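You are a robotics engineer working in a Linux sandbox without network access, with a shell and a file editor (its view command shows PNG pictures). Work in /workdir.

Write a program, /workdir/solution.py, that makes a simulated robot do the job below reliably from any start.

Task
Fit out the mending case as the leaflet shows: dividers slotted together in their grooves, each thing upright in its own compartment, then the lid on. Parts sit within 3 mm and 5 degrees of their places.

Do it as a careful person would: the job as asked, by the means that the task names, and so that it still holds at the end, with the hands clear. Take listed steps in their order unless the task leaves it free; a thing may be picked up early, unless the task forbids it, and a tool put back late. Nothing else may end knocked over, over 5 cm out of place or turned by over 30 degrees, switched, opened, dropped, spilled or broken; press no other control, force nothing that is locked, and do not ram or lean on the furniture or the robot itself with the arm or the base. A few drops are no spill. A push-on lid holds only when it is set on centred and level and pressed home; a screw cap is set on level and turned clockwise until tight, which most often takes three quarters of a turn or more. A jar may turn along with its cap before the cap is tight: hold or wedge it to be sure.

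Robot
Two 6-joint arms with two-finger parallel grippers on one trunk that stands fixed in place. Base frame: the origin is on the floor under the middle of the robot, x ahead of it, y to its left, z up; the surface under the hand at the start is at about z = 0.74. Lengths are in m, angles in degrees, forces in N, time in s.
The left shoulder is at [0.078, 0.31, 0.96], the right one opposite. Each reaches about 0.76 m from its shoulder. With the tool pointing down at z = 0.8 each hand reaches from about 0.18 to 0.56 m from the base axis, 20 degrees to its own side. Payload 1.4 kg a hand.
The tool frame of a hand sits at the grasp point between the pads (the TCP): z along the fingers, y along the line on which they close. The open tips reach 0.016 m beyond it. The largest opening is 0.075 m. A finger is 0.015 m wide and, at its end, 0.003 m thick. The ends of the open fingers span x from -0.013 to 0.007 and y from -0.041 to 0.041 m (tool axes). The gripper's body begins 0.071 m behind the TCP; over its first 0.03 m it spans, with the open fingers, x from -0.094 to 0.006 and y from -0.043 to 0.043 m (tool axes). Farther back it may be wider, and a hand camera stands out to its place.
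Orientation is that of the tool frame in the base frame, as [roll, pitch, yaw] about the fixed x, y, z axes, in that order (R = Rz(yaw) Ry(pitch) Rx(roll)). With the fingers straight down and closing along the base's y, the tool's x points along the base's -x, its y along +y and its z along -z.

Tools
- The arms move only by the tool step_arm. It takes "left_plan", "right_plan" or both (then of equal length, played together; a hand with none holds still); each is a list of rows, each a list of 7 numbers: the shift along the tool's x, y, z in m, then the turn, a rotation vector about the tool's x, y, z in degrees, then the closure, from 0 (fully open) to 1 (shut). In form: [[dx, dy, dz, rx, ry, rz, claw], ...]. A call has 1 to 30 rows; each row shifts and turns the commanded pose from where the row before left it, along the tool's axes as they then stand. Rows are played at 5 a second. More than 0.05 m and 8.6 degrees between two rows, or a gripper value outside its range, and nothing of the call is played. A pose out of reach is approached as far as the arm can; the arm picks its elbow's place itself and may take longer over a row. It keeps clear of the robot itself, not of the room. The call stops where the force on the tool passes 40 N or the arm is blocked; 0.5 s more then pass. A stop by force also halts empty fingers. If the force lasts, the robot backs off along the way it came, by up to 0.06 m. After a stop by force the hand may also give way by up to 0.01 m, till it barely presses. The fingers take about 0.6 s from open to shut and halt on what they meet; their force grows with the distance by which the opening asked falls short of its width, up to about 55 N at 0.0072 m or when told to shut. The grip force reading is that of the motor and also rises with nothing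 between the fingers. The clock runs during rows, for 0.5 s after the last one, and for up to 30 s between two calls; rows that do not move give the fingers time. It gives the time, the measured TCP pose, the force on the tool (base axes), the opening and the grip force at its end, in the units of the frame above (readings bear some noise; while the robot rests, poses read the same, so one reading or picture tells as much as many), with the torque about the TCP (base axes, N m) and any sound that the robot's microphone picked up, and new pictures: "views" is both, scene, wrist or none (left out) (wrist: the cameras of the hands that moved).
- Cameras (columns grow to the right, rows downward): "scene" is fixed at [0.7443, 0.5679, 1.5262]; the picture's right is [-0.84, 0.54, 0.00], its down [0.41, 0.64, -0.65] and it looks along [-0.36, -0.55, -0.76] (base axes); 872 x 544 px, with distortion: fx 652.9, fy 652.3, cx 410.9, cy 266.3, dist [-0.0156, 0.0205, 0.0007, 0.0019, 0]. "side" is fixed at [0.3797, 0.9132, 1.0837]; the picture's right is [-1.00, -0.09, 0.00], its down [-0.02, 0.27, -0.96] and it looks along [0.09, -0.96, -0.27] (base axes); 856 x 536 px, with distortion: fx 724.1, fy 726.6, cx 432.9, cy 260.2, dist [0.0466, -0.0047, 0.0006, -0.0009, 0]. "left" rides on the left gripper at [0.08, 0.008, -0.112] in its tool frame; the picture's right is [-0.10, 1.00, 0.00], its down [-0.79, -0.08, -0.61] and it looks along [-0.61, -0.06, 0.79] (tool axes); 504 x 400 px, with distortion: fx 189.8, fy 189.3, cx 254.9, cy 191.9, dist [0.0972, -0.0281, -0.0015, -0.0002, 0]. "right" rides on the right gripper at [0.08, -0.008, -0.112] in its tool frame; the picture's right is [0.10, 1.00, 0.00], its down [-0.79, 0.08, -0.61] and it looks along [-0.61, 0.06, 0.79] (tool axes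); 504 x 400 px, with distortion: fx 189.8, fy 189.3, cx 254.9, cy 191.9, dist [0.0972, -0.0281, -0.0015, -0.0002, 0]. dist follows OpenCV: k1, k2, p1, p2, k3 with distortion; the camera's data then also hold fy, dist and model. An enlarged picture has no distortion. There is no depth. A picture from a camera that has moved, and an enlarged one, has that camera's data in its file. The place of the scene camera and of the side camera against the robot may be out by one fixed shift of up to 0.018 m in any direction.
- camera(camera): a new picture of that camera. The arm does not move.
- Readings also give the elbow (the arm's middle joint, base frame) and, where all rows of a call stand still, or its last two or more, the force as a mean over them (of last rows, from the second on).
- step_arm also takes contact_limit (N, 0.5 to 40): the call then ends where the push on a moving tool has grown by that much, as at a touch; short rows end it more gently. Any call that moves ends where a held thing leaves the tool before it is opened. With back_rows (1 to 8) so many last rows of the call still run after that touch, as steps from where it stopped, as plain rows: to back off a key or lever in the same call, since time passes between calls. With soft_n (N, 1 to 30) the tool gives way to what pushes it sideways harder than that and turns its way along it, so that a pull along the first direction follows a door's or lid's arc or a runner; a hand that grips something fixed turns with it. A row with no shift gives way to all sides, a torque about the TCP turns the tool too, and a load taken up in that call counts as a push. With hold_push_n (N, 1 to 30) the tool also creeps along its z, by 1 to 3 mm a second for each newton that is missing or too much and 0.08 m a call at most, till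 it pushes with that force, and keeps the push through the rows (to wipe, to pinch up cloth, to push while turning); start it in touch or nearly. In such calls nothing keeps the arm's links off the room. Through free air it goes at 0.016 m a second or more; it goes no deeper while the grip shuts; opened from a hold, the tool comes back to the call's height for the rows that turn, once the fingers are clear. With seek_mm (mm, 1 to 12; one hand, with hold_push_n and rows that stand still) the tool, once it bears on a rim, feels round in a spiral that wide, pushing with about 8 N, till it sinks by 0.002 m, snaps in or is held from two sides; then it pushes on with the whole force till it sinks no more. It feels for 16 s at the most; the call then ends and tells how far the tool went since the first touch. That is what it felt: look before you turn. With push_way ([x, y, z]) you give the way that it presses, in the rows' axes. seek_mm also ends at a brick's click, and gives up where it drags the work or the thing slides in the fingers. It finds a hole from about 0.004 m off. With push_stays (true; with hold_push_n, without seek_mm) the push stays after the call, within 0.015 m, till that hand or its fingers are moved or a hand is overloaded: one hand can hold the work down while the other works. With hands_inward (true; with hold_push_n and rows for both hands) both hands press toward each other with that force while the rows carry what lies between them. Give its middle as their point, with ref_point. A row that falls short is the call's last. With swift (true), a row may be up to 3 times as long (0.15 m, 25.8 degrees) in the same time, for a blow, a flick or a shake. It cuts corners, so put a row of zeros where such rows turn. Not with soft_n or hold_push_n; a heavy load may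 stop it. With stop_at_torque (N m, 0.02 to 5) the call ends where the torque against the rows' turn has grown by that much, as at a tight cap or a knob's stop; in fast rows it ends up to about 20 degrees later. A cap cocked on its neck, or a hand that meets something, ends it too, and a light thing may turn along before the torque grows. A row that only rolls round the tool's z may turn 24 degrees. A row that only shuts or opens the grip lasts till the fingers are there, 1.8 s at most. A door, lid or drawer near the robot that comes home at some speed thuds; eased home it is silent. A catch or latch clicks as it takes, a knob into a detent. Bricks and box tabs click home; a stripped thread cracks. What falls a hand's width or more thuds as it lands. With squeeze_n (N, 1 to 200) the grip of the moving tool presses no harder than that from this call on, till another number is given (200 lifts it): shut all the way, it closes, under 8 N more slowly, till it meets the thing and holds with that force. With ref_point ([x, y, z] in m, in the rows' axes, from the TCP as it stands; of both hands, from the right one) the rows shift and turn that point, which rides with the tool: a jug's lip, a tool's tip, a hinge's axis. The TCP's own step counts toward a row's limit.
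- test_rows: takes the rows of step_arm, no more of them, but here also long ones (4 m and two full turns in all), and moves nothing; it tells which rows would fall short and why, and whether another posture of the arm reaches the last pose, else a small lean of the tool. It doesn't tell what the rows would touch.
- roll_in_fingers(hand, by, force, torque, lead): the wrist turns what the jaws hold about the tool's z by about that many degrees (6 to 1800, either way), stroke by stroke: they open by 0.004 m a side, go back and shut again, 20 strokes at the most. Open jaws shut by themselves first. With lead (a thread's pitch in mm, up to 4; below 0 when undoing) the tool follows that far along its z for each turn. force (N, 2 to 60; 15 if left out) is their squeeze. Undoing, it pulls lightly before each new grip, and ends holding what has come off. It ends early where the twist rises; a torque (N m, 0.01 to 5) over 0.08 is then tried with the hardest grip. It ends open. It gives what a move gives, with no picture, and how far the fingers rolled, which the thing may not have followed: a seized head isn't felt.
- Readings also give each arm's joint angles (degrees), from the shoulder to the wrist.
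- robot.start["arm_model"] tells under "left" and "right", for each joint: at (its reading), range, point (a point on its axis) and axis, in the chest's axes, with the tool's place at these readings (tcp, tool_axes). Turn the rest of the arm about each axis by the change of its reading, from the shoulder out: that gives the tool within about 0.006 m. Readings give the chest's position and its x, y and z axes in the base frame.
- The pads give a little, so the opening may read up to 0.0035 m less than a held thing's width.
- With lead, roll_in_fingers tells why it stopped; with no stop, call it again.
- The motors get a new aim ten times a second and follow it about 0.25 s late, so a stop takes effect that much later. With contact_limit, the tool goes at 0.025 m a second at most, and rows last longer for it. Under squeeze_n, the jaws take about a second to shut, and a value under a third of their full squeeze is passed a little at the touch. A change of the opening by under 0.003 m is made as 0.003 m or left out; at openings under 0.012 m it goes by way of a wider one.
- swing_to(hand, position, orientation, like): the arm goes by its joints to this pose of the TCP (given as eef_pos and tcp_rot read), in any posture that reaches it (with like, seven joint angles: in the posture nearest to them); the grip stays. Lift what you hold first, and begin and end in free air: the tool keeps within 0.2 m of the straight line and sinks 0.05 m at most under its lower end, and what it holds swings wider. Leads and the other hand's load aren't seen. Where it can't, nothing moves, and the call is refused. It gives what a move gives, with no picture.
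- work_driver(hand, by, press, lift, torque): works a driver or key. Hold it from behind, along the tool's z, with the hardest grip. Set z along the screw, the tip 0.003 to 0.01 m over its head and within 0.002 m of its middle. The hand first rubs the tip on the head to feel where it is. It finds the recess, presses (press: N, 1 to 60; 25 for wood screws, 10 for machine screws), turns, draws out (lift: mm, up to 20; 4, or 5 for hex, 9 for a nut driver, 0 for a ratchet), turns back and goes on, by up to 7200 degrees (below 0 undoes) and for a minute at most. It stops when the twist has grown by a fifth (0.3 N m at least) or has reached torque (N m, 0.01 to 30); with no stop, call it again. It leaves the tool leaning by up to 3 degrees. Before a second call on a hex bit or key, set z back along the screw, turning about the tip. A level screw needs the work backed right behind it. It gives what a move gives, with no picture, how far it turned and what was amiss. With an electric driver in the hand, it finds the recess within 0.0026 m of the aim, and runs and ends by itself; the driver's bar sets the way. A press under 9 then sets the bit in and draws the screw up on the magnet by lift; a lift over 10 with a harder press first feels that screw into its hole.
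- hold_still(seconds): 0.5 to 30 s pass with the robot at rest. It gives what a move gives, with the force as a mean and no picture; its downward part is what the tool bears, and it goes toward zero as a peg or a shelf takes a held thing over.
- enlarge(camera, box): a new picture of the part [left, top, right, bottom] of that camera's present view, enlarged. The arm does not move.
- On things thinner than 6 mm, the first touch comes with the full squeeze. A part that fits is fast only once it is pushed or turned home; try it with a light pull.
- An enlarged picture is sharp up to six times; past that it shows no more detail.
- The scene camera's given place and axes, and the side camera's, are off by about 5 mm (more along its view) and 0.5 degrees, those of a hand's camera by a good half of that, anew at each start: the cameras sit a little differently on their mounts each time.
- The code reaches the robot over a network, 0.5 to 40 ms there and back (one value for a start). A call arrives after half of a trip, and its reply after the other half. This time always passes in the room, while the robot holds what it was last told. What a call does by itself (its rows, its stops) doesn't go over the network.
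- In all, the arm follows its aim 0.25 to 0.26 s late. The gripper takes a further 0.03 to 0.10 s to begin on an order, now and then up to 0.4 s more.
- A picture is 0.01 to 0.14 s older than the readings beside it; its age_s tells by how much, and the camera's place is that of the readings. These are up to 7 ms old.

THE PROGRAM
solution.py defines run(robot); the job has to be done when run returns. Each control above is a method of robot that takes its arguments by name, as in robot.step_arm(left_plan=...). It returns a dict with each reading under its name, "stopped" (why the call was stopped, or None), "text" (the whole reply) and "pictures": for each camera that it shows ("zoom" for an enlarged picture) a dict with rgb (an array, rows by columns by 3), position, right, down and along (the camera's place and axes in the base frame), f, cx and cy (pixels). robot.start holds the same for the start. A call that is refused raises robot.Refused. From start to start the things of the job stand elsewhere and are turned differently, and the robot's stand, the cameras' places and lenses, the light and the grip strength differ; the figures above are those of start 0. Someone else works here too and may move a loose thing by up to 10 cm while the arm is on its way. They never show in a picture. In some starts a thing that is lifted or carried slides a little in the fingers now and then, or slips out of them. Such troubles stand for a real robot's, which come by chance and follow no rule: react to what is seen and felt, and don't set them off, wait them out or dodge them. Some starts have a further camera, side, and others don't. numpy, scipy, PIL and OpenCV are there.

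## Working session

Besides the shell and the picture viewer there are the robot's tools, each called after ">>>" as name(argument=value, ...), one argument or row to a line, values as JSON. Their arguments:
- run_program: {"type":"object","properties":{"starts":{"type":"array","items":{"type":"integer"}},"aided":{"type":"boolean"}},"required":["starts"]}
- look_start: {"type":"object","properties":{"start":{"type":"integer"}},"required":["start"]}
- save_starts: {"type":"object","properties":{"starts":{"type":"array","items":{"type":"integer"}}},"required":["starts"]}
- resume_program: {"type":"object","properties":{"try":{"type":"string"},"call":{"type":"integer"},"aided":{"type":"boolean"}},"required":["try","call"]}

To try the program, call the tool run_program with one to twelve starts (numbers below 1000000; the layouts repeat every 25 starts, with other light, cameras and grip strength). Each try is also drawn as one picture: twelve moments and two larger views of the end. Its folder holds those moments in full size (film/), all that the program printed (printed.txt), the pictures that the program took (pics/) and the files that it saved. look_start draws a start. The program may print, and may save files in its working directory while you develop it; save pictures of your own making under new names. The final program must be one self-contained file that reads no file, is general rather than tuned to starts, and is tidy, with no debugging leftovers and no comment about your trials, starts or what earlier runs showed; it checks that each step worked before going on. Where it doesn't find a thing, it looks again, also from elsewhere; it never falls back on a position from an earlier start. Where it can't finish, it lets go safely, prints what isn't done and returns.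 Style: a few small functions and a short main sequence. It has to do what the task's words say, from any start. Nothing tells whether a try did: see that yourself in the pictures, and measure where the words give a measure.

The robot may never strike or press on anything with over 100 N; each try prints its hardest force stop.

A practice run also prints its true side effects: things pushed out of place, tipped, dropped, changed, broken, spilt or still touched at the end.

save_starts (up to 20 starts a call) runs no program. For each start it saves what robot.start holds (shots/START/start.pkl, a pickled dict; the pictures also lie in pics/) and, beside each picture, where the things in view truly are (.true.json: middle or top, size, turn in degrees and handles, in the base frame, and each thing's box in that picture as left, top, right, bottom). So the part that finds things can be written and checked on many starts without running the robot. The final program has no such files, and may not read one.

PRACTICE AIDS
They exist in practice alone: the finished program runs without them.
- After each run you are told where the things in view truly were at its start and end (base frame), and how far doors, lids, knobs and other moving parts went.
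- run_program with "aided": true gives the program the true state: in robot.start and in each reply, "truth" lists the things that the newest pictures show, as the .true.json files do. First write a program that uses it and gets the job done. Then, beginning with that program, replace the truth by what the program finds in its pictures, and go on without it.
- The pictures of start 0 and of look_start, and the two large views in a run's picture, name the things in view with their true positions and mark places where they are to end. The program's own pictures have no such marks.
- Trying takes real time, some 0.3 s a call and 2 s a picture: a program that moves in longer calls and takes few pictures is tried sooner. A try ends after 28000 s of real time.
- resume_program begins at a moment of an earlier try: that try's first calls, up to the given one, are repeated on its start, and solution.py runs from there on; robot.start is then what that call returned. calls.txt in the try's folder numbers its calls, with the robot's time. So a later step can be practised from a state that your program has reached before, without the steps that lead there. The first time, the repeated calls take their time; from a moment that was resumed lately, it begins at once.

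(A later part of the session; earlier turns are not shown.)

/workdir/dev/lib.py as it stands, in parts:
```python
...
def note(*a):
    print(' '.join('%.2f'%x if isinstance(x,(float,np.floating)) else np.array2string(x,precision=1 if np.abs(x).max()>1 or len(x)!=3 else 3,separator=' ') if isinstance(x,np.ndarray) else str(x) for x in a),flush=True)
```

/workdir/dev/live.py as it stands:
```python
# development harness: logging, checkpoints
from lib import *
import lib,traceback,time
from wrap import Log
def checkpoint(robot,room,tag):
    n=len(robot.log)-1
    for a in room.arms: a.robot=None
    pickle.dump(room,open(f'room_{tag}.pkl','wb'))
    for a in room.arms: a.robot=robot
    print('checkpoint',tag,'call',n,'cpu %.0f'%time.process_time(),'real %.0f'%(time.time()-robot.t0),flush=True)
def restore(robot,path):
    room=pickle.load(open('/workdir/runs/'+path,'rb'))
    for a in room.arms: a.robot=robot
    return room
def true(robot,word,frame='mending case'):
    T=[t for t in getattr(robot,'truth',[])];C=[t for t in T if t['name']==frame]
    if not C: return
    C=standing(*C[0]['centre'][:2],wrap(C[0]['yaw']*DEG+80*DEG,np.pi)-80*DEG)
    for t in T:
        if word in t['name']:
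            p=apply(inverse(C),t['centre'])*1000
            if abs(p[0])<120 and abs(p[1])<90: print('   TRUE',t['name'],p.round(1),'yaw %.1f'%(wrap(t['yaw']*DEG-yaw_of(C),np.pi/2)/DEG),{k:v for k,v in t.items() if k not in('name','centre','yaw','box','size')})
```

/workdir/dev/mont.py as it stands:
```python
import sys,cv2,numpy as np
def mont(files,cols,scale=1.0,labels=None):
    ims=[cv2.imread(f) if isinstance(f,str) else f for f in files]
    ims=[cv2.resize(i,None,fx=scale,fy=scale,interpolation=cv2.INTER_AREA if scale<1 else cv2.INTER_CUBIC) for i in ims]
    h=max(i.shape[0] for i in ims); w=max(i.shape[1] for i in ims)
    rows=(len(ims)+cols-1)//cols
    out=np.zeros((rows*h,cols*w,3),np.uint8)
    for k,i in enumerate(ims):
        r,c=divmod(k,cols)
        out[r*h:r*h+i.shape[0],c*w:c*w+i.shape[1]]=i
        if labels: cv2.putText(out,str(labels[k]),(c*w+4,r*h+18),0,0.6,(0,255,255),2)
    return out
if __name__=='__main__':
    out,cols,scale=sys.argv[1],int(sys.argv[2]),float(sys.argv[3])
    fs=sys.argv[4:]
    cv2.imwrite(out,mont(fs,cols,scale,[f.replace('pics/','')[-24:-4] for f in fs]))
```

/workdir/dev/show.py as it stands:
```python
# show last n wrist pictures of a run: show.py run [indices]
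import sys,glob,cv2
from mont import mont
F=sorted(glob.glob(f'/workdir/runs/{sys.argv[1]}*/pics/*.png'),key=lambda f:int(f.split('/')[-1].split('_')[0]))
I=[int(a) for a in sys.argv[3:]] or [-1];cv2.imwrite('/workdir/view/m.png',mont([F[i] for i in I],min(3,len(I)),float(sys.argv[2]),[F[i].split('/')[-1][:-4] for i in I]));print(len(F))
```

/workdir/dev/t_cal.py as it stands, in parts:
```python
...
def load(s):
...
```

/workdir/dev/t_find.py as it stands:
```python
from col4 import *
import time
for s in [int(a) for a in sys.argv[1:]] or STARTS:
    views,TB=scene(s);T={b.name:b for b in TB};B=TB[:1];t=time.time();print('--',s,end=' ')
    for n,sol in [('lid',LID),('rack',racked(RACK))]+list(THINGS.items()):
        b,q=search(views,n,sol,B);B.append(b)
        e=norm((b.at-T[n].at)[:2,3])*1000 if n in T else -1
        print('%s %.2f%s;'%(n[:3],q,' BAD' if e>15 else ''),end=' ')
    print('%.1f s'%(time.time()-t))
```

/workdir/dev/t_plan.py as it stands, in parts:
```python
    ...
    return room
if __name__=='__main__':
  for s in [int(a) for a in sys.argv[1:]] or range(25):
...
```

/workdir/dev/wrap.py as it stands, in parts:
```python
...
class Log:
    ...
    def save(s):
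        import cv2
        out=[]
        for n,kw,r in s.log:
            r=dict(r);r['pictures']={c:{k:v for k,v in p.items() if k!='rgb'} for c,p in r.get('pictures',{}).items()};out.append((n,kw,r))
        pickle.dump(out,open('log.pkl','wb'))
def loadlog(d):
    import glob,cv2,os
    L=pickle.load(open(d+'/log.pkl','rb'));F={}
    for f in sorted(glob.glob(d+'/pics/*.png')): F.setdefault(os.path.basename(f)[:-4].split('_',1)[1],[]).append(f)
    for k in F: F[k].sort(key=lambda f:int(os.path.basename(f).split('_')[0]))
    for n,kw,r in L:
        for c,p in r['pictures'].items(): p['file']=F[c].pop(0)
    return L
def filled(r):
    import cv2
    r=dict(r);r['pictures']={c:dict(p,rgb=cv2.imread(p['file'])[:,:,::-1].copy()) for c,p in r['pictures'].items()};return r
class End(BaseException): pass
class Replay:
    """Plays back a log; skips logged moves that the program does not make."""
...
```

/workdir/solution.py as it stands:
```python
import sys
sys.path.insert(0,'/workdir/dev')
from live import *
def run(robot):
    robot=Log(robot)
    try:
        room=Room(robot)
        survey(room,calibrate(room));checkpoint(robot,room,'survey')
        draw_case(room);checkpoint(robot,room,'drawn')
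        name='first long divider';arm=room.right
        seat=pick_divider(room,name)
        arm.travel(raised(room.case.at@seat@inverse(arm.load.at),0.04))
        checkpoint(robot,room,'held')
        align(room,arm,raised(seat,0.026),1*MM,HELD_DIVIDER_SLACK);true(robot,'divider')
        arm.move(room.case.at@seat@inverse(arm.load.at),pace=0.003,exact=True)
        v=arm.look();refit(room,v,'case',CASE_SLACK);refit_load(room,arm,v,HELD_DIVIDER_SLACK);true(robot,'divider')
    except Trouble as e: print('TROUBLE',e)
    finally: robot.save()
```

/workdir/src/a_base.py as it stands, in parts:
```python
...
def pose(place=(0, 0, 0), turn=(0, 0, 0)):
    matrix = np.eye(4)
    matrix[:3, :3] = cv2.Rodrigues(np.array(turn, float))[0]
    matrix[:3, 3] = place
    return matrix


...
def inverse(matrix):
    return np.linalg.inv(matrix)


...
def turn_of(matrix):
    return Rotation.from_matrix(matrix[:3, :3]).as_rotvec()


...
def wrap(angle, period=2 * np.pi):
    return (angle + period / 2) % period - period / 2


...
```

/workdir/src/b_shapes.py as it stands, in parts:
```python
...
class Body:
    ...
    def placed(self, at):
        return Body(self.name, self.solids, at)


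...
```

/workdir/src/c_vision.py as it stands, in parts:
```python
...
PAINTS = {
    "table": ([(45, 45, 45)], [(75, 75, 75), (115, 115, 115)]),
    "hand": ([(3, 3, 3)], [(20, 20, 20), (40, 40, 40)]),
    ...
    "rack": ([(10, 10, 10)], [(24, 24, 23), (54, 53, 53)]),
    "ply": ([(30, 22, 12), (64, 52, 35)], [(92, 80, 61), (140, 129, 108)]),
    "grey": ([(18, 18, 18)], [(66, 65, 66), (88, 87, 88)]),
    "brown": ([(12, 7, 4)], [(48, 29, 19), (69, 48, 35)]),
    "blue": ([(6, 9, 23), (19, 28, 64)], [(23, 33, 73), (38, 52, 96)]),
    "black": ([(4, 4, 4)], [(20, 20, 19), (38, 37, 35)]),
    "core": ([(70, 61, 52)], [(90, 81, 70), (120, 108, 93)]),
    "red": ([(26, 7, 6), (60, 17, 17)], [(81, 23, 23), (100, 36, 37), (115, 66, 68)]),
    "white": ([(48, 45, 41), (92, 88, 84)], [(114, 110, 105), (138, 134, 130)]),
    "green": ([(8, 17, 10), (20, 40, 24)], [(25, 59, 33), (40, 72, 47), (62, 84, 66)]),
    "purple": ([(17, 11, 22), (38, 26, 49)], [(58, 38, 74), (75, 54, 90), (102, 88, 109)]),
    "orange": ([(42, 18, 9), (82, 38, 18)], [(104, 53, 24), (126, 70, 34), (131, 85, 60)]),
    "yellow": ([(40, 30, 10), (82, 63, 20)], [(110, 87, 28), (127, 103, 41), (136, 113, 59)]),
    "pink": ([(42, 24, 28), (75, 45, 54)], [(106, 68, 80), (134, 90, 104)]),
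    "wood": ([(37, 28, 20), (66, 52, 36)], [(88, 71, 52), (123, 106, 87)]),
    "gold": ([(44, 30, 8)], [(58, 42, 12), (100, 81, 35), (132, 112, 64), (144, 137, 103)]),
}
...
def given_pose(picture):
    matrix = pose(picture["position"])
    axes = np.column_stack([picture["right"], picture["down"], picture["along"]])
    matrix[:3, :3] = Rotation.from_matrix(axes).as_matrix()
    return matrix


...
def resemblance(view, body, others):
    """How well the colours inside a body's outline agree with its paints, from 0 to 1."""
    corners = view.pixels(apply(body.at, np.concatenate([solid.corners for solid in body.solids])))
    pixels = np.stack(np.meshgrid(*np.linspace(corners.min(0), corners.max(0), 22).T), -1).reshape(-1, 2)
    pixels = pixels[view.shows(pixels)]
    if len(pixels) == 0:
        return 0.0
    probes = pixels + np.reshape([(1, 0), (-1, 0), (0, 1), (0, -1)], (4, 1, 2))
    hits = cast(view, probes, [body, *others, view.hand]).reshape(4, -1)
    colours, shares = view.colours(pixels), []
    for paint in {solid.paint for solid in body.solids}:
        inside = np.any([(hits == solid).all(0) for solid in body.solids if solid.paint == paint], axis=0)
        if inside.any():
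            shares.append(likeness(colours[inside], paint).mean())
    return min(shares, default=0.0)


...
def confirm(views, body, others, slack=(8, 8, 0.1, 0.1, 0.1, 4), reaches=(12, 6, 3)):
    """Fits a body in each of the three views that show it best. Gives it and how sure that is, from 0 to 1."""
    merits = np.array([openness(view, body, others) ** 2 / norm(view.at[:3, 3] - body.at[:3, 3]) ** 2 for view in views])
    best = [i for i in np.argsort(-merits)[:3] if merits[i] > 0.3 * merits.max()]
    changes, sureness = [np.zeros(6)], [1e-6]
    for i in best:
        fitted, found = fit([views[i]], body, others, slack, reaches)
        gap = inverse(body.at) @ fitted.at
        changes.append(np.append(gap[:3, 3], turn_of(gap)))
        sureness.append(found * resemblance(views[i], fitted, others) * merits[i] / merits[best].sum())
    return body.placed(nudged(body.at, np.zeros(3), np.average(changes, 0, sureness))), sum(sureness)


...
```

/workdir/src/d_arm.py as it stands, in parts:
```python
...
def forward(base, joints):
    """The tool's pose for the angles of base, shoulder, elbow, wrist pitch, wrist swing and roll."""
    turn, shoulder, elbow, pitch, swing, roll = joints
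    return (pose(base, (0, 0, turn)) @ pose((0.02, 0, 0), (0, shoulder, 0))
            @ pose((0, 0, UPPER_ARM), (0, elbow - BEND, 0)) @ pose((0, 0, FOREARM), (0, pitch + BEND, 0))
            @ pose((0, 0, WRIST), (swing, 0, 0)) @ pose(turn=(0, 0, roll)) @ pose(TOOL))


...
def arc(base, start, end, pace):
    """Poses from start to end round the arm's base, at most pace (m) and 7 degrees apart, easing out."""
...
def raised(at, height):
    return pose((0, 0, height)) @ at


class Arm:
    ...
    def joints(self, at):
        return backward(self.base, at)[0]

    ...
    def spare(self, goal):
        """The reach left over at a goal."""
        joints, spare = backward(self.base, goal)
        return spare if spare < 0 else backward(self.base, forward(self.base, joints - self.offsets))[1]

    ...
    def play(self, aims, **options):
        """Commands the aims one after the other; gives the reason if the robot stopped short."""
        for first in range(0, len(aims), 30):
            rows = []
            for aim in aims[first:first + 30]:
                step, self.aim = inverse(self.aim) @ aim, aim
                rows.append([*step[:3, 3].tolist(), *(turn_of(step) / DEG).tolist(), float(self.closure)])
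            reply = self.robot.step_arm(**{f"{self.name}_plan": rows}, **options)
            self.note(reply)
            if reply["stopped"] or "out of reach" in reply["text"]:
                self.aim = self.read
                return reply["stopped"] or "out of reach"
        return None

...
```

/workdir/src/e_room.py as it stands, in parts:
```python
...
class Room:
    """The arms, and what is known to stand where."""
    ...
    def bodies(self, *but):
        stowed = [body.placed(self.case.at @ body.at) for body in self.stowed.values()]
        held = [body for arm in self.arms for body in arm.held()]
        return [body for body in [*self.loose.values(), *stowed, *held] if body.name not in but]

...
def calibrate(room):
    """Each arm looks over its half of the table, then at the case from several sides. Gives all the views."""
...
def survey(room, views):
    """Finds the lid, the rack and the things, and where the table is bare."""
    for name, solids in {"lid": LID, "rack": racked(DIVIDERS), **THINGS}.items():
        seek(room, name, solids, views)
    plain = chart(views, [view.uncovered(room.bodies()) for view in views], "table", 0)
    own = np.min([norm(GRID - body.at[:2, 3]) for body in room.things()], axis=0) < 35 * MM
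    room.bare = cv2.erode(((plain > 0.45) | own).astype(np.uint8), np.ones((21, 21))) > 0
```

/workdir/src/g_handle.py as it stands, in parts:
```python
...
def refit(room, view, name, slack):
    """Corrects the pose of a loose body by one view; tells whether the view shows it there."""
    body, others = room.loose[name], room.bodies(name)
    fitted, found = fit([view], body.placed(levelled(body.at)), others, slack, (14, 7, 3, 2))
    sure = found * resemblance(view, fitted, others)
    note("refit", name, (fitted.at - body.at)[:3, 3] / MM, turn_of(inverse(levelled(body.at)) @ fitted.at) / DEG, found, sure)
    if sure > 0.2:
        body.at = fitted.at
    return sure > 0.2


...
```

View /workdir/view/m.png

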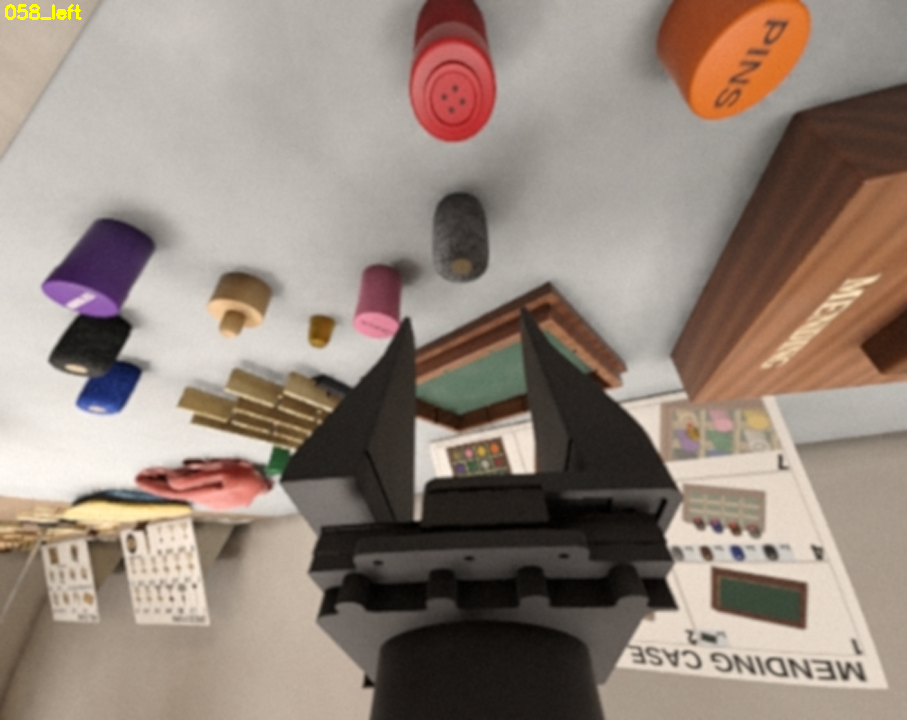

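```bash
cd /workdir; sed -i 's/"core": (\[(70, 61, 52)\]/"core": ([(36, 29, 19), (64, 54, 40)]/' src/c_vision.py
cat > dev/rep.py <<'EOF'
# replays a run with the present solution.py; keeps the views in lib.SEEN
import sys,os,glob
sys.path.insert(0,'/workdir')
import lib,wrap,live
from lib import *
def replay(run,quiet=False,stop=10**9):
    d=glob.glob(f'/workdir/runs/{run}*')[0];os.makedirs('/tmp/rep',exist_ok=True);os.chdir('/tmp/rep')
    import solution
    S=[];old=lib.Arm.look;rooms=[];oi=lib.refit
    def look(a):
        v=old(a);S.append((a,v));return v
    lib.Arm.look=look
    def hook(room,view,name,slack,*a,**k):
        r=oi(room,view,name,slack,*a,**k);view.bodies=[b.placed(b.at.copy()) for b in room.bodies()];view.name=name;return r
    for m in(lib,live,solution): m.refit=hook
    if quiet:
        for m in(lib,live,solution): m.note=lambda *a:None
    try: solution.run(wrap.Replay(d,stop))
    except wrap.End: pass
    os.chdir('/workdir');return S
if __name__=='__main__': replay(sys.argv[1])
EOF
dev/py dev/rep.py 013
```

```text
Traceback (most recent call last):
  File "/workdir/dev/rep.py", line 18, in replay
    try: solution.run(wrap.Replay(d,stop))
                      ^^^^^^^^^^^
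AttributeError: 'function' object has no attribute 'Replay'

During handling of the above exception, another exception occurred:

Traceback (most recent call last):
  File "/workdir/dev/rep.py", line 21, in <module>
    if __name__=='__main__': replay(sys.argv[1])
                             ~~~~~~^^^^^^^^^^^^^
  File "/workdir/dev/rep.py", line 19, in replay
    except wrap.End: pass
           ^^^^^^^^
AttributeError: 'function' object has no attribute 'End'
```

```bash
cd /workdir; sed -i 's/^import lib,wrap,live/import lib,live,wrap as W/; s/wrap.Replay/W.Replay/; s/wrap.End/W.End/' dev/rep.py; dev/py dev/rep.py 013; tail -8 runs/013_start5/calls.txt
```

```text
checkpoint survey call 40 cpu 16 real 14
aside grey wool [0.3   0.095 0.74 ] 0.01 left
refit grey wool [ 0.5 -0.7 -1.4] [ 0.002 -0.006  0.   ] 1.00 0.80
38 68.6 s camera
39 71.0 s step_arm
40 71.1 s camera
41 94.2 s step_arm
42 95.0 s swing_to
43 96.2 s step_arm
44 101.1 s step_arm
45 101.2 s camera
```

```bash
cd /workdir; dev/py - <<'EOF'
s=open('solution.py').read()
s=s.replace("""        room=Room(robot)
        survey(room,calibrate(room));checkpoint(robot,room,'survey')
""","""        room=restore(robot,'013_start5/room_survey.pkl')
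""")
open('solution.py','w').write(s)
EOF
```

```text
(no output)
```

>>> resume_program(
  try="013_start5",
  call=40,
  aided=true,
)

```text
start 5: the program ran to its end; ended at 94 s after 7 calls; force stops 0; side effects: none; picture: runs/014_start5/film.png
truly, at the start (base frame, m): mending case middle [0.574, 0.069, 0.754], turned -81.0 degrees; long divider middle [0.525, -0.12, 0.757], turned 178.0 degrees; long divider middle [0.523, -0.19, 0.757], turned 178.0 degrees; short divider middle [0.527, -0.085, 0.757], turned 178.0 degrees; short divider middle [0.524, -0.155, 0.757], turned 178.0 degrees; short divider middle [0.522, -0.225, 0.757], turned 178.0 degrees; grey darning wool middle [0.4, 0.139, 0.761], turned -26.0 degrees; brown darning wool middle [0.397, 0.321, 0.761], turned 147.0 degrees; blue darning wool middle [0.381, -0.198, 0.761], turned -95.0 degrees; black darning wool middle [0.345, -0.127, 0.761], turned 42.0 degrees; red button tube middle [0.338, 0.173, 0.762], turned 1.0 degrees; white button tube middle [0.334, 0.371, 0.762], turned 14.0 degrees; green button tube middle [0.607, -0.297, 0.762], turned 166.0 degrees; purple needle case middle [0.318, -0.029, 0.763], turned 86.0 degrees; orange pin pot middle [0.382, 0.251, 0.758], turned -36.0 degrees; yellow beeswax block middle [0.304, 0.233, 0.757], turned -147.0 degrees
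truly, at the end (base frame, m): mending case middle [0.574, 0.069, 0.754], turned -81.0 degrees; long divider middle [0.525, -0.12, 0.757], turned 178.0 degrees; long divider middle [0.523, -0.19, 0.757], turned 178.0 degrees; short divider middle [0.527, -0.085, 0.757], turned 178.0 degrees; short divider middle [0.524, -0.155, 0.757], turned 178.0 degrees; short divider middle [0.522, -0.225, 0.757], turned 178.0 degrees; grey darning wool middle [0.4, 0.139, 0.761], turned -26.0 degrees; brown darning wool middle [0.397, 0.321, 0.761], turned 147.0 degrees; blue darning wool middle [0.381, -0.198, 0.761], turned -95.0 degrees; black darning wool middle [0.345, -0.127, 0.761], turned 42.0 degrees; red button tube middle [0.338, 0.173, 0.762], turned 1.0 degrees; white button tube middle [0.334, 0.371, 0.762], turned 14.0 degrees; green button tube middle [0.607, -0.297, 0.762], turned 166.0 degrees; purple needle case middle [0.318, -0.029, 0.763], turned 86.0 degrees; orange pin pot middle [0.382, 0.251, 0.758], turned -36.0 degrees; yellow beeswax block middle [0.304, 0.233, 0.757], turned -147.0 degrees
aside grey wool [0.3   0.095 0.74 ] 0.01 left
refit grey wool [ 0.6 -1.  -1.4] [ 0.001 -0.006  0.   ] 1.00 0.80
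refit grey wool [-0.751  0.639  0.863] [-0.    -0.001  0.   ] 0.86 0.13
TROUBLE the grey wool is not where it was
```

```bash
cd /workdir; ls runs/014_start5 runs/014_start5/pics | tail -12; tail -5 runs/014_start5/calls.txt; dev/py dev/show.py 014 1.5
```

```text
log.pkl
pics
printed.txt
solution.py

runs/014_start5/pics:
052_right.json
052_right.png
059_left.json
059_left.png
061_left.json
061_left.png
43 85.3 s step_arm
44 90.2 s step_arm
45 90.3 s camera
46 94.3 s step_arm
47 94.4 s camera
3
```

View /workdir/view/m.png

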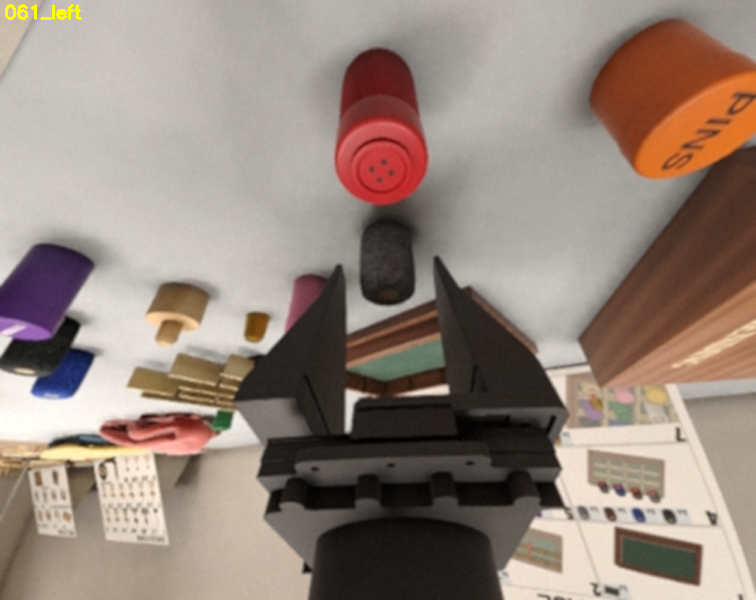

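```bash
cd /workdir; dev/py - <<'EOF'
import re
p='src/c_vision.py';s=open(p).read()
for a,b in {'"table": ([(45, 45, 45)]':'"table": ([(40, 40, 40)]','"ply": ([(30, 22, 12)':'"ply": ([(16, 11, 6)','"grey": ([(18, 18, 18)]':'"grey": ([(8, 8, 8)]','"brown": ([(12, 7, 4)]':'"brown": ([(6, 4, 2)]','(6, 9, 23), (19':'(3, 5, 12), (19',
 '(36, 29, 19), (64':'(22, 16, 9), (64','(26, 7, 6), (60':'(14, 3, 3), (60','(48, 45, 41), (92':'(26, 24, 21), (92','(8, 17, 10), (20':'(4, 9, 5), (20','(17, 11, 22), (38':'(9, 6, 12), (38','(42, 18, 9), (82':'(22, 9, 4), (82','(40, 30, 10), (82':'(22, 16, 4), (82','(42, 24, 28), (75':'(22, 12, 14), (75','(37, 28, 20), (66':'(19, 14, 9), (66','[(44, 30, 8)]':'[(22, 14, 3)]'}.items():
    assert a in s,a
    s=s.replace(a,b)
s=s.replace('''    """How well the colours inside a body's outline agree with its paints, from 0 to 1."""''','''    """For each of a body's paints that should show, how well the colours there agree with it, from 0 to 1."""''')
s=s.replace('''    if len(pixels) == 0:
        return 0.0
    probes''','''    if len(pixels) == 0:
        return [0.0]
    probes''').replace("    return min(shares, default=0.0)","    return shares or [0.0]").replace("found * resemblance(views[i], fitted, others)","found * min(resemblance(views[i], fitted, others))")
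open(p,'w').write(s)
p='src/g_handle.py';s=open(p).read()
s=s.replace("found * resemblance(view, fitted, others)","found * max(resemblance(view, fitted, others))")
open(p,'w').write(s)
p='dev/wrap.py';s=open(p).read()
s=s.replace("""    for n,kw,r in L:
        for c,p in r['pictures'].items(): p['file']=F[c].pop(0)""","""    for n,kw,r in L[::-1]:
        for c,p in r['pictures'].items(): p['file']=F[c].pop() if F.get(c) else None""")
s=s.replace("for c,p in r['pictures'].items()};return r","for c,p in r['pictures'].items() if p['file']};return r")
open(p,'w').write(s)
EOF
sed -i 's/racked(RACK)/racked(DIVIDERS)/' dev/t_find.py; dev/py dev/rep.py 014;  dev/py dev/t_find.py 1 4 17 21
```

```text
aside grey wool [0.3   0.095 0.74 ] 0.01 left
refit grey wool [ 0.6 -1.  -1.4] [ 0.001 -0.005  0.   ] 1.00 0.92
refit grey wool [-0.631  0.59   0.807] [-0.001 -0.001 -0.   ] 0.73 0.58
-- 1 lid 0.58; rac 0.58; gre 0.91; bro 0.68; blu 0.56; bla 0.77; red 0.52; whi 0.89; gre 0.68; nee 0.69; pin 0.45; wax 0.54; cha 0.44; sta 0.69; thi 0.56; 11.9 s
-- 4 lid 0.70; rac 0.61; gre 0.88; bro 0.84; blu 0.11; bla 0.89; red 0.58; whi 0.75; gre 0.75; nee 0.66; pin 0.65; wax 0.78; cha 0.74; sta 0.73; thi 0.51; 10.6 s
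-- 17 lid 0.68; rac 0.56; gre 0.94; bro 0.82; blu 0.43; bla 0.76; red 0.62; whi 0.84; gre 0.74; nee 0.68; pin 0.64; wax 0.61; cha 0.32; sta 0.70; thi 0.40; 12.3 s
-- 21 lid 0.64; rac 0.67; gre 0.86; bro 0.80; blu 0.50; bla 0.85; red 0.55; whi 0.65; gre 0.78; nee 0.80; pin 0.65; wax 0.74; cha 0.77; sta 0.81; thi 0.53; 9.8 s
```

>>> resume_program(
  try="013_start5",
  call=40,
  aided=true,
)

```text
start 5: the program ran to its end; ended at 231 s after 73 calls; force stops 0; side effects: mc long0 is still touched; picture: runs/015_start5/film.png
truly, at the start (base frame, m): mending case middle [0.574, 0.069, 0.754], turned -81.0 degrees; long divider middle [0.525, -0.12, 0.757], turned 178.0 degrees; long divider middle [0.523, -0.19, 0.757], turned 178.0 degrees; short divider middle [0.527, -0.085, 0.757], turned 178.0 degrees; short divider middle [0.524, -0.155, 0.757], turned 178.0 degrees; short divider middle [0.522, -0.225, 0.757], turned 178.0 degrees; grey darning wool middle [0.4, 0.139, 0.761], turned -26.0 degrees; brown darning wool middle [0.397, 0.321, 0.761], turned 147.0 degrees; blue darning wool middle [0.381, -0.198, 0.761], turned -95.0 degrees; black darning wool middle [0.345, -0.127, 0.761], turned 42.0 degrees; red button tube middle [0.338, 0.173, 0.762], turned 1.0 degrees; white button tube middle [0.334, 0.371, 0.762], turned 14.0 degrees; green button tube middle [0.607, -0.297, 0.762], turned 166.0 degrees; purple needle case middle [0.318, -0.029, 0.763], turned 86.0 degrees; orange pin pot middle [0.382, 0.251, 0.758], turned -36.0 degrees; yellow beeswax block middle [0.304, 0.233, 0.757], turned -147.0 degrees
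truly, at the end (base frame, m): mending case middle [0.479, 0.072, 0.754], turned -81.0 degrees; long divider middle [0.506, 0.077, 0.779], turned -81.0 degrees; long divider middle [0.523, -0.19, 0.757], turned 178.0 degrees; short divider middle [0.527, -0.085, 0.757], turned 178.0 degrees; short divider middle [0.524, -0.155, 0.757], turned 178.0 degrees; short divider middle [0.522, -0.225, 0.757], turned 178.0 degrees; grey darning wool middle [0.306, 0.101, 0.761], turned -40.0 degrees; brown darning wool middle [0.397, 0.321, 0.761], turned 147.0 degrees; blue darning wool middle [0.381, -0.198, 0.761], turned -95.0 degrees; black darning wool middle [0.345, -0.127, 0.761], turned 42.0 degrees; red button tube middle [0.338, 0.173, 0.762], turned 1.0 degrees; white button tube middle [0.334, 0.371, 0.762], turned 14.0 degrees; green button tube middle [0.607, -0.297, 0.762], turned 166.0 degrees; purple needle case middle [0.318, -0.029, 0.763], turned 86.0 degrees; orange pin pot middle [0.382, 0.251, 0.758], turned -36.0 degrees; yellow beeswax block middle [0.304, 0.233, 0.757], turned -147.0 degrees
aside grey wool [0.3   0.095 0.74 ] 0.01 left
refit grey wool [ 0.4 -0.9 -1.4] [ 0.002 -0.005  0.   ] 1.00 0.93
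refit grey wool [-0.72   0.202  0.604] [-0.001 -0.002 -0.   ] 0.73 0.58
grip grey wool 27.70
load grey wool [ 1.7  0.  -0.4] [ 0.1 -1.1  0. ] 0.95
aside chalk [0.33  0.035 0.74 ] 0.00 left
refit chalk [ 1.3 -1.3 -0.7] [-0.001  0.002 -0.   ] 1.00 0.70
refit chalk [-1.2  0.6  1.4] [ 0.002  0.001 -0.   ] 1.00 0.67
grip chalk 27.00
load chalk [ 0.48  -0.009 -0.253] [-0.003 -0.415 -0.   ] 1.00
aside thimble [ 0.375 -0.085  0.74 ] 0.75 right
refit thimble [-0.4  5.5 -2.2] [-0. -0.  0.] 1.00 0.69
refit thimble [-0.1 -1.1  1.7] [-0.002 -0.    -0.   ] 0.72 0.51
grip thimble 17.30
load thimble [ 1.3 -0.   0.1] [-0.005 -0.419  0.   ] 1.00
refit case [-3.5 -3.2  0.2] [-0.029 -0.299 -0.278] 0.93 0.87
refit case [0.8 1.4 0.4] [-0.047 -0.257  0.201] 0.95 0.90
refit case [3.4 0.7 1.1] [-0.461 -0.391  0.151] 0.92 0.89
checkpoint drawn call 49 cpu 9 real 71
refit rack [ 0.7  2.3 -1.6] [-0.307  0.482 -0.123] 0.83 0.74
refit rack [ 0.406 -0.883  0.262] [-0.272  0.641 -0.199] 0.76 0.61
grip first long divider 3.20
checkpoint held call 59 cpu 9 real 88
refit case [2.  5.6 0.4] [0.348 0.683 0.337] 0.97 0.88
load first long divider [1.  0.1 0.3] [0.045 0.05  0.016] 1.00
miss [ 4.3 -1.4 17. ] 9.07
refit case [ 1.3 -1.4  0.6] [ 0.397  0.683 -0.199] 0.95 0.84
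load first long divider [0.332 0.033 0.098] [ 0.008 -0.186  0.02 ] 1.00
miss [-1.3 -1.1 -0.9] 2.03
refit case [-0.4  0.1 -1.1] [0.257 0.634 0.055] 0.94 0.84
load first long divider [0.116 0.051 0.104] [ 0.007 -0.154  0.028] 1.00
miss [0.2 2.3 5.3] 3.30
refit case [-0.01  -0.166  0.317] [ 0.284  0.672 -0.049] 0.95 0.86
load first long divider [ 0.226  0.066 -0.043] [ 0.035 -0.273  0.009] 0.94
miss [ 1.  -1.5 -4.2] 2.56
refit case [ 0.396 -0.2   -0.22 ] [ 0.319  0.609 -0.059] 0.94 0.84
load first long divider [0.155 0.017 0.081] [-0.009 -0.063  0.029] 1.00
miss [-0.1  1.   1. ] 1.41
refit case [-0.462  0.741  0.347] [0.249 0.648 0.154] 0.95 0.86
load first long divider [-0.018  0.029 -0.019] [0.01  0.004 0.005] 0.97
miss [ 1.4  1.  -3.2] 2.25
   TRUE long divider [ 1.3 21.1 42. ] yaw 0.0 {'tilt': 0, 'foot_top_z': [0.77, 0.794]}
refit case [-1.   0.8 -1.7] [0.177 0.598 0.179] 0.95 0.86
load first long divider [-0.549  0.071  0.049] [-0.001  0.404 -0.04 ] 1.00
   TRUE long divider [-0.7 27.4 39. ] yaw 0.0 {'tilt': 1, 'foot_top_z': [0.768, 0.79]}
```

```bash
cd /workdir; dev/py - <<'EOF'
from lib import *
import lib
from wrap import loadlog
L=pickle.load(open('runs/015_start5/log.pkl','rb'));room=pickle.load(open('runs/015_start5/room_held.pkl','rb'));a=room.right;aim=a.aim
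np.set_printoptions(precision=2,suppress=True,linewidth=200)
q0=a.joints(aim);r0=a.joints(a.read);print(q0/DEG,a.spare(a.at))
for n,kw,rep in L[60:]:
    if n=='step_arm':
        for row in kw['right_plan']: aim=aim@pose(row[:3],np.array(row[3:6])*DEG)
        a.note(rep);q=a.joints(aim);r=a.joints(a.read)
        print(len(kw['right_plan']),'t',rep['t'],'dq',(q-q0)/DEG,'dr',(r-r0)/DEG,'lag',(q-r)/DEG,'err',(a.read-aim)[:3,3]*1000,rep['right_ft_force']);q0,r0=q,r
    else:
        p=given_pose(rep['pictures']['right'])@inverse(a.mount);print('     cam: ',(p-a.read)[:3,3]*1000,(a.joints(p)-a.joints(a.read))/DEG)
EOF
```

```text
[ 33.12  64.7   44.6   52.95 -31.17 -61.13] 0.01798708002775995
     cam:  [ 0.49 -0.7  -1.04] [-0.13  0.05  0.17 -0.19 -0.17 -0.11]
13 t 210.8 dq [ 0.    0.47  2.71 -4.32 -0.76 -0.14] dr [ 0.    0.65  3.33 -4.84 -0.9  -0.47] lag [ 0.04 -0.03 -0.15  0.05 -0.03  0.04] err [-0.13 -0.69 -1.02] [9.0, 5.8, -0.6]
     cam:  [ 0.47 -0.42 -0.28] [-0.09  0.02  0.05 -0.09 -0.1  -0.06]
12 t 214.0 dq [-0.15  0.01 -0.24  0.2   0.23  0.03] dr [-0.15  0.06 -1.22  0.95  0.2  -0.1 ] lag [ 0.05 -0.08  0.83 -0.7   0.01  0.18] err [1.14 0.12 3.04] [-5.8, -3.1, 0.4]
     cam:  [ 0.86 -0.56 -0.04] [-0.11  0.01  0.02 -0.1  -0.07 -0.05]
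12 t 217.1 dq [ 0.08  0.35  0.12 -0.15  0.18  0.1 ] dr [ 0.12  0.51  0.87 -0.53  0.21  0.04] lag [ 0.   -0.24  0.09 -0.32 -0.02  0.25] err [-1.07 -0.86 -2.11] [0.8, 1.2, 1.1]
     cam:  [ 0.82 -0.79 -0.01] [-0.15 -0.11  0.26 -0.26 -0.13 -0.07]
12 t 220.3 dq [ 0.01 -0.2  -0.33  0.22  0.25  0.12] dr [ 0.05 -0.75  0.36 -0.5   0.3   0.35] lag [-0.03  0.31 -0.61  0.4  -0.06  0.02] err [-0.39 -0.09  0.01] [0.6, -0.7, 0.2]
     cam:  [ 1.07 -0.68 -0.33] [-0.15  0.1  -0.08 -0.08 -0.14 -0.05]
12 t 223.6 dq [-0.04  0.4  -0.67  0.57  0.11 -0.08] dr [-0.01  1.23 -1.75  1.19  0.15 -0.13] lag [-0.06 -0.53  0.47 -0.22 -0.11  0.07] err [-0.27  0.18 -2.81] [2.3, 0.9, -0.6]
     cam:  [ 0.76 -0.81 -0.33] [-0.15  0.01  0.08 -0.1  -0.15 -0.16]
12 t 226.7 dq [ 0.03 -0.28  0.12  0.07 -0.12 -0.09] dr [-0.07 -1.05  1.63 -0.55 -0.13  0.02] lag [ 0.04  0.24 -1.03  0.39 -0.11 -0.04] err [-1.75 -1.92 -2.89] [-10.7, -5.6, 0.0]
20 t 231.3 dq [ 0.09  2.32  1.32 -3.79 -0.01 -0.05] dr [ 0.24  0.41  0.64 -2.89 -0.29  0.65] lag [-0.12  2.15 -0.35 -0.51  0.18 -0.73] err [ 0.67  2.74 18.35] [-8.9, -6.0, 4.9]
     cam:  [ 1.05 -0.79 -0.46] [-0.16  0.19 -0.25  0.1  -0.13 -0.14]
```

```bash
cd /workdir; cp solution.py dev/sol_div.py; grep -n "" runs/015_start5/calls.txt | sed -n '98,102p'; cat > solution.py <<'EOF'
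import sys
sys.path.insert(0,'/workdir/dev')
from live import *
B=np.array([0.14,0.45,-0.4,0.15,0.2,0.15])*DEG
B2=np.array([0.14,0.45,0.4,0.15,0.2,0.15])*DEG
V=[(B,[],1),(B,np.linspace(3,.5,8),1),(B,np.linspace(5,1,10),1),(B2,np.linspace(3,.5,8),1),(B,np.linspace(2.5,.5,8),2),(B2,np.linspace(2.5,.5,8),2),(B,np.linspace(2,.6,6),3),(B,[1e-3]*10,2)]
def run(robot):
    robot=Log(robot)
    try:
        a=restore(robot,'015_start5/room_held.pkl').right
        g=raised(a.aim,0.012);q=a.joints(g);rec=[]
        for b,amps,hold in V:
            E=[]
            for d in [(0,0,6),(0,0,-6),(4,0,0),(-4,0,0),(0,4,3),(0,-4,-3),(2,2,-2),(-2,-2,2)]:
                aims=arc(a.base,a.aim,pose(np.array(d)*MM)@g,.02)+[pose(np.array(d)*MM)@g]+arc(a.base,pose(np.array(d)*MM)@g,g,.012)
                for i,k in enumerate(amps): aims+=[forward(a.base,q+b*k*(-1)**i)]*hold
                a.play(aims+[g]);J=np.array(robot.log[-1][2]['right_joint angles'])[[0,1,3,4]]
                E.append(np.r_[(a.read-g)[:3,3]/MM,turn_of(a.read@inverse(g))/DEG,J-q[:4]/DEG])
            E=np.array(E);rec.append(E);print('mean',E.mean(0)[:3],'sd',E.std(0))
        print(rec[0][:,[0,1,2,6,7,8,9]])
    finally: robot.save()
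EOF
```

```text
98:98 202.0 s step_arm
99:99 207.5 s step_arm
100:100 207.6 s camera
101:101 210.8 s step_arm
102:102 210.9 s camera
```

>>> resume_program(
  try="015_start5",
  call=99,
  aided=true,
)

```text
start 5: the program ran to its end; ended at 499 s after 64 calls; force stops 0; side effects: mc long0 is still touched; picture: runs/016_start5/film.png
truly, at the start (base frame, m): mending case middle [0.574, 0.069, 0.754], turned -81.0 degrees; long divider middle [0.525, -0.12, 0.757], turned 178.0 degrees; long divider middle [0.523, -0.19, 0.757], turned 178.0 degrees; short divider middle [0.527, -0.085, 0.757], turned 178.0 degrees; short divider middle [0.524, -0.155, 0.757], turned 178.0 degrees; short divider middle [0.522, -0.225, 0.757], turned 178.0 degrees; grey darning wool middle [0.4, 0.139, 0.761], turned -26.0 degrees; brown darning wool middle [0.397, 0.321, 0.761], turned 147.0 degrees; blue darning wool middle [0.381, -0.198, 0.761], turned -95.0 degrees; black darning wool middle [0.345, -0.127, 0.761], turned 42.0 degrees; red button tube middle [0.338, 0.173, 0.762], turned 1.0 degrees; white button tube middle [0.334, 0.371, 0.762], turned 14.0 degrees; green button tube middle [0.607, -0.297, 0.762], turned 166.0 degrees; purple needle case middle [0.318, -0.029, 0.763], turned 86.0 degrees; orange pin pot middle [0.382, 0.251, 0.758], turned -36.0 degrees; yellow beeswax block middle [0.304, 0.233, 0.757], turned -147.0 degrees
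truly, at the end (base frame, m): mending case middle [0.479, 0.071, 0.754], turned -81.0 degrees; long divider middle [0.498, 0.069, 0.809], turned -81.0 degrees; long divider middle [0.523, -0.19, 0.757], turned 178.0 degrees; short divider middle [0.527, -0.085, 0.757], turned 178.0 degrees; short divider middle [0.524, -0.155, 0.757], turned 178.0 degrees; short divider middle [0.522, -0.225, 0.757], turned 178.0 degrees; grey darning wool middle [0.306, 0.101, 0.761], turned -40.0 degrees; brown darning wool middle [0.397, 0.321, 0.761], turned 147.0 degrees; blue darning wool middle [0.381, -0.198, 0.761], turned -95.0 degrees; black darning wool middle [0.345, -0.127, 0.761], turned 42.0 degrees; red button tube middle [0.338, 0.173, 0.762], turned 1.0 degrees; white button tube middle [0.334, 0.371, 0.762], turned 14.0 degrees; green button tube middle [0.607, -0.297, 0.762], turned 166.0 degrees; purple needle case middle [0.318, -0.029, 0.763], turned 86.0 degrees; orange pin pot middle [0.382, 0.251, 0.758], turned -36.0 degrees; yellow beeswax block middle [0.304, 0.233, 0.757], turned -147.0 degrees
mean [-0.   -0.65 -1.2 ] sd [0.67 0.83 3.35 0.25 0.38 0.1  0.05 0.52 0.41 0.36]
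mean [-0.19 -0.3  -0.12] sd [0.95 0.72 1.6  0.11 0.16 0.11 0.06 0.15 0.48 0.26]
mean [-0.58 -0.8  -3.1 ] sd [0.48 0.66 1.44 0.12 0.11 0.12 0.07 0.33 0.48 0.33]
mean [ 0.46 -1.48 -3.16] sd [0.98 0.89 2.16 0.11 0.22 0.11 0.12 0.19 0.45 0.26]
mean [ 0.1  -2.22 -2.53] sd [0.59 0.28 1.09 0.11 0.11 0.08 0.04 0.18 0.32 0.21]
mean [-0.93 -2.11 -3.95] sd [1.1  0.93 2.33 0.14 0.16 0.1  0.08 0.27 0.46 0.23]
mean [-1.88 -2.6  -4.66] sd [0.6  0.55 1.83 0.09 0.13 0.11 0.03 0.21 0.54 0.35]
mean [-1.41 -2.77 -4.4 ] sd [0.99 0.64 3.12 0.23 0.34 0.06 0.03 0.39 0.33 0.28]
[[ 0.27 -1.08  0.43 -0.12  0.09 -0.44  0.49]
 [ 0.37 -1.18 -2.37 -0.12  0.09  0.16 -0.21]
 [-0.23 -2.28 -5.27 -0.12  0.79 -0.64  0.69]
 [ 1.37  0.62  4.53 -0.02 -0.61  0.26 -0.21]
 [-0.43 -0.38 -4.57 -0.02  0.99 -0.94  0.69]
 [-0.13 -0.08  0.93 -0.02 -0.11 -0.04  0.19]
 [-1.13 -0.68 -4.77 -0.02  0.79 -0.74  0.69]
 [-0.13 -0.08  1.53 -0.02 -0.11 -0.24  0.29]]
```

```bash
cd /workdir; dev/py - <<'EOF'
from lib import *
L=pickle.load(open('runs/016_start5/log.pkl','rb'));room=pickle.load(open('runs/015_start5/room_held.pkl','rb'));a=room.right
for dm,dd in((12,12),(4,12),(5,12),(4,2),(4,1),(12,1),(12,2)):
    aim=a.aim;E=[]
    for n,kw,rep in L[1:]:
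        for row in kw['right_plan']: aim=aim@pose(np.round(row[:3],dm),np.round(row[3:6],dd)*DEG)
        a.note(rep);E.append(np.r_[(a.read-aim)[:3,3]*1000,turn_of(a.read@inverse(aim))/DEG])
    E=np.array(E).reshape(8,8,6);print(dm,dd,E.mean(1)[:,:3].ravel().round(1))
    if dm==dd: print(E[...,2].round(1),E.mean(1)[:,3:].ravel())
print(L[5][2]['text'][:300])
EOF
```

```text
12 12 [-0.  -0.6 -1.2 -0.2 -0.3 -0.1 -0.6 -0.8 -3.1  0.5 -1.5 -3.2  0.1 -2.2 -2.5 -0.9 -2.1 -3.9 -1.9 -2.6 -4.7 -1.4 -2.8 -4.4]
[[ 0.4 -2.4 -5.3  4.5 -4.6  0.9 -4.8  1.5]
 [ 0.3  1.6 -3.4  1.9 -1.4  0.6  0.  -0.8]
 [-2.4 -3.9 -3.1  0.  -2.8 -3.2 -4.8 -4.8]
 [-1.  -1.1 -6.6 -1.  -2.4 -4.1 -6.4 -2.9]
 [-3.  -3.5 -0.4 -1.9 -3.7 -3.8 -2.2 -2. ]
 [-6.5 -4.3 -2.6 -3.1 -8.8 -3.  -1.8 -1.7]
 [-1.9 -7.4 -5.5 -4.5 -7.2 -4.1 -2.7 -4.2]
 [-4.1 -7.2 -8.1 -0.7 -5.7 -1.2 -8.1 -0.3]] [-0.23  0.19 -0.14 -0.04 -0.02 -0.01 -0.27  0.07  0.06 -0.24  0.02  0.12 -0.14  0.03  0.11 -0.2   0.14  0.09 -0.16  0.2   0.   -0.19  0.13  0.01]
4 12 [-0.  -0.7 -1.2 -0.4  0.1 -0.1 -0.9 -0.1 -2.1 -0.5  0.  -1.3 -0.8  0.1 -0.4 -0.9  0.1 -1.3 -1.2 -0.2 -1.9 -0.6 -0.1 -1.9]
5 12 [-0.  -0.7 -1.2 -0.2 -0.3 -0.1 -0.6 -0.8 -3.1  0.5 -1.6 -3.2  0.1 -2.4 -2.7 -0.9 -2.3 -4.1 -1.7 -2.8 -4.8 -1.2 -3.  -4.5]
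4 2 [-0.  -0.7 -1.2 -0.4  0.1 -0.1 -0.9 -0.1 -2.1 -0.5  0.  -1.3 -0.8  0.1 -0.4 -0.9  0.1 -1.3 -1.2 -0.2 -1.9 -0.6 -0.1 -1.9]
4 1 [-0.  -0.7 -1.2 -0.4  0.1 -0.1 -1.1 -0.1 -2.1 -0.4 -0.1 -1.3 -0.6 -0.1 -0.6 -0.6 -0.1 -1.4 -0.9 -0.5 -2.  -0.3 -0.4 -2. ]
12 1 [-0.  -0.6 -1.2 -0.3 -0.3 -0.1 -0.7 -0.8 -3.1  0.5 -1.6 -3.2  0.3 -2.4 -2.7 -0.7 -2.3 -4.1 -1.6 -2.9 -4.8 -1.2 -3.1 -4.5]
12 2 [-0.  -0.6 -1.2 -0.2 -0.3 -0.1 -0.6 -0.8 -3.1  0.4 -1.5 -3.2  0.1 -2.2 -2.5 -0.9 -2.1 -3.9 -1.9 -2.6 -4.7 -1.4 -2.8 -4.4]
t: 218.2
left_eef_pos: [0.2206, 0.4504, 0.93]
left_tcp_rot: [-180.0, 0.1, -140.0]
left_ft_force: [0.5, 0.3, 0.0]
left_wrist_torque: [-0.03, 0.0, 0.03]
left_gripper_width: 0.0317
left_grasp_force: 0.1
left_joint angles: [-42.6, -0.6, 0.0, 116.6, 63.9, 90.0, -2.6]
left_elbow: [0.0729, 0.312, 1.2239]
r
```

```bash
cd /workdir; dev/py - <<'EOF'
p='src/d_arm.py';s=open(p).read()
s=s.replace('''                step, self.aim = inverse(self.aim) @ aim, aim
                rows.append([*step[:3, 3].tolist(), *(turn_of(step) / DEG).tolist(), float(self.closure)])
''','''                step = inverse(self.aim) @ aim
                shift, turn = step[:3, 3].round(4), (turn_of(step) / DEG).round(2)
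                self.aim = self.aim @ pose(shift, turn * DEG)
                rows.append([*shift.tolist(), *turn.tolist(), float(self.closure)])
''')
open(p,'w').write(s)
EOF
cat > solution.py <<'EOF'
import sys
sys.path.insert(0,'/workdir/dev')
from live import *
B=np.array([0.12,0,0,0.25,0.25,0.25])*DEG
def gap(a,b): return np.r_[(a-b)[:3,3],turn_of(a@inverse(b))]
def trim(a,goal,amps,hold):
    q=a.joints(a.aim);J=np.column_stack([gap(forward(a.base,q+1e-4*e),forward(a.base,q))/1e-4 for e in np.eye(6)])*(B>0)
    W=np.array([1/MM,1/MM,0,.3/DEG,.3/DEG,2/DEG]);q=q+np.linalg.lstsq(J*W[:,None],gap(goal,a.read)*W,rcond=None)[0]
    aims=[forward(a.base,q)]
    for i,k in enumerate(amps): aims+=[forward(a.base,q+B*k*(-1)**i)]*hold
    a.play(aims+[forward(a.base,q)])
def sink(a,d,pace): a.play(arc(a.base,a.aim,raised(a.aim,-d),pace))
V=[([],1),(np.linspace(3,.5,8),1),(np.linspace(2.5,.5,8),2)]
def run(robot):
    robot=Log(robot)
    try:
        a=restore(robot,'015_start5/room_held.pkl').right
        a.note(robot._r.swing_to(hand='right',position=a.aim[:3,3].tolist(),orientation=Rotation.from_matrix(a.aim[:3,:3]).as_euler('xyz',degrees=True).tolist()))
        g0=raised(a.aim,0.025);rng=np.random.default_rng(0)
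        for amps,hold in V:
            R=[]
            for i in range(8):
                g=pose((-.02*i,0,0))@g0;E=[];S=np.array([MM]*3+[DEG]*3)
                a.play(arc(a.base,a.aim,raised(g,0.03),.04)+arc(a.base,raised(g,0.03),g,.008));E.append(gap(a.read,g)/S)
                g=pose(np.r_[rng.normal(size=2)*1.5*MM,0])@g@pose(turn=(0,0,rng.normal()*.4*DEG))
                for k in range(2): trim(a,g,amps,hold);E.append(gap(a.read,g)/S)
                for d in(.005,.02):
                    b=a.read;sink(a,d,.002 if d<.01 else .004);E.append(gap(a.read,raised(b,-d))/S)
                R.append(E)
            R=np.array(R);print('rms',np.sqrt((R**2).mean(0))[:,[0,1,2,5]].ravel());print('  z',R[:,:,2].mean(0))
        print(R[:,3,:3].ravel())
    finally: robot.save()
EOF
```

```text
(no output)
```

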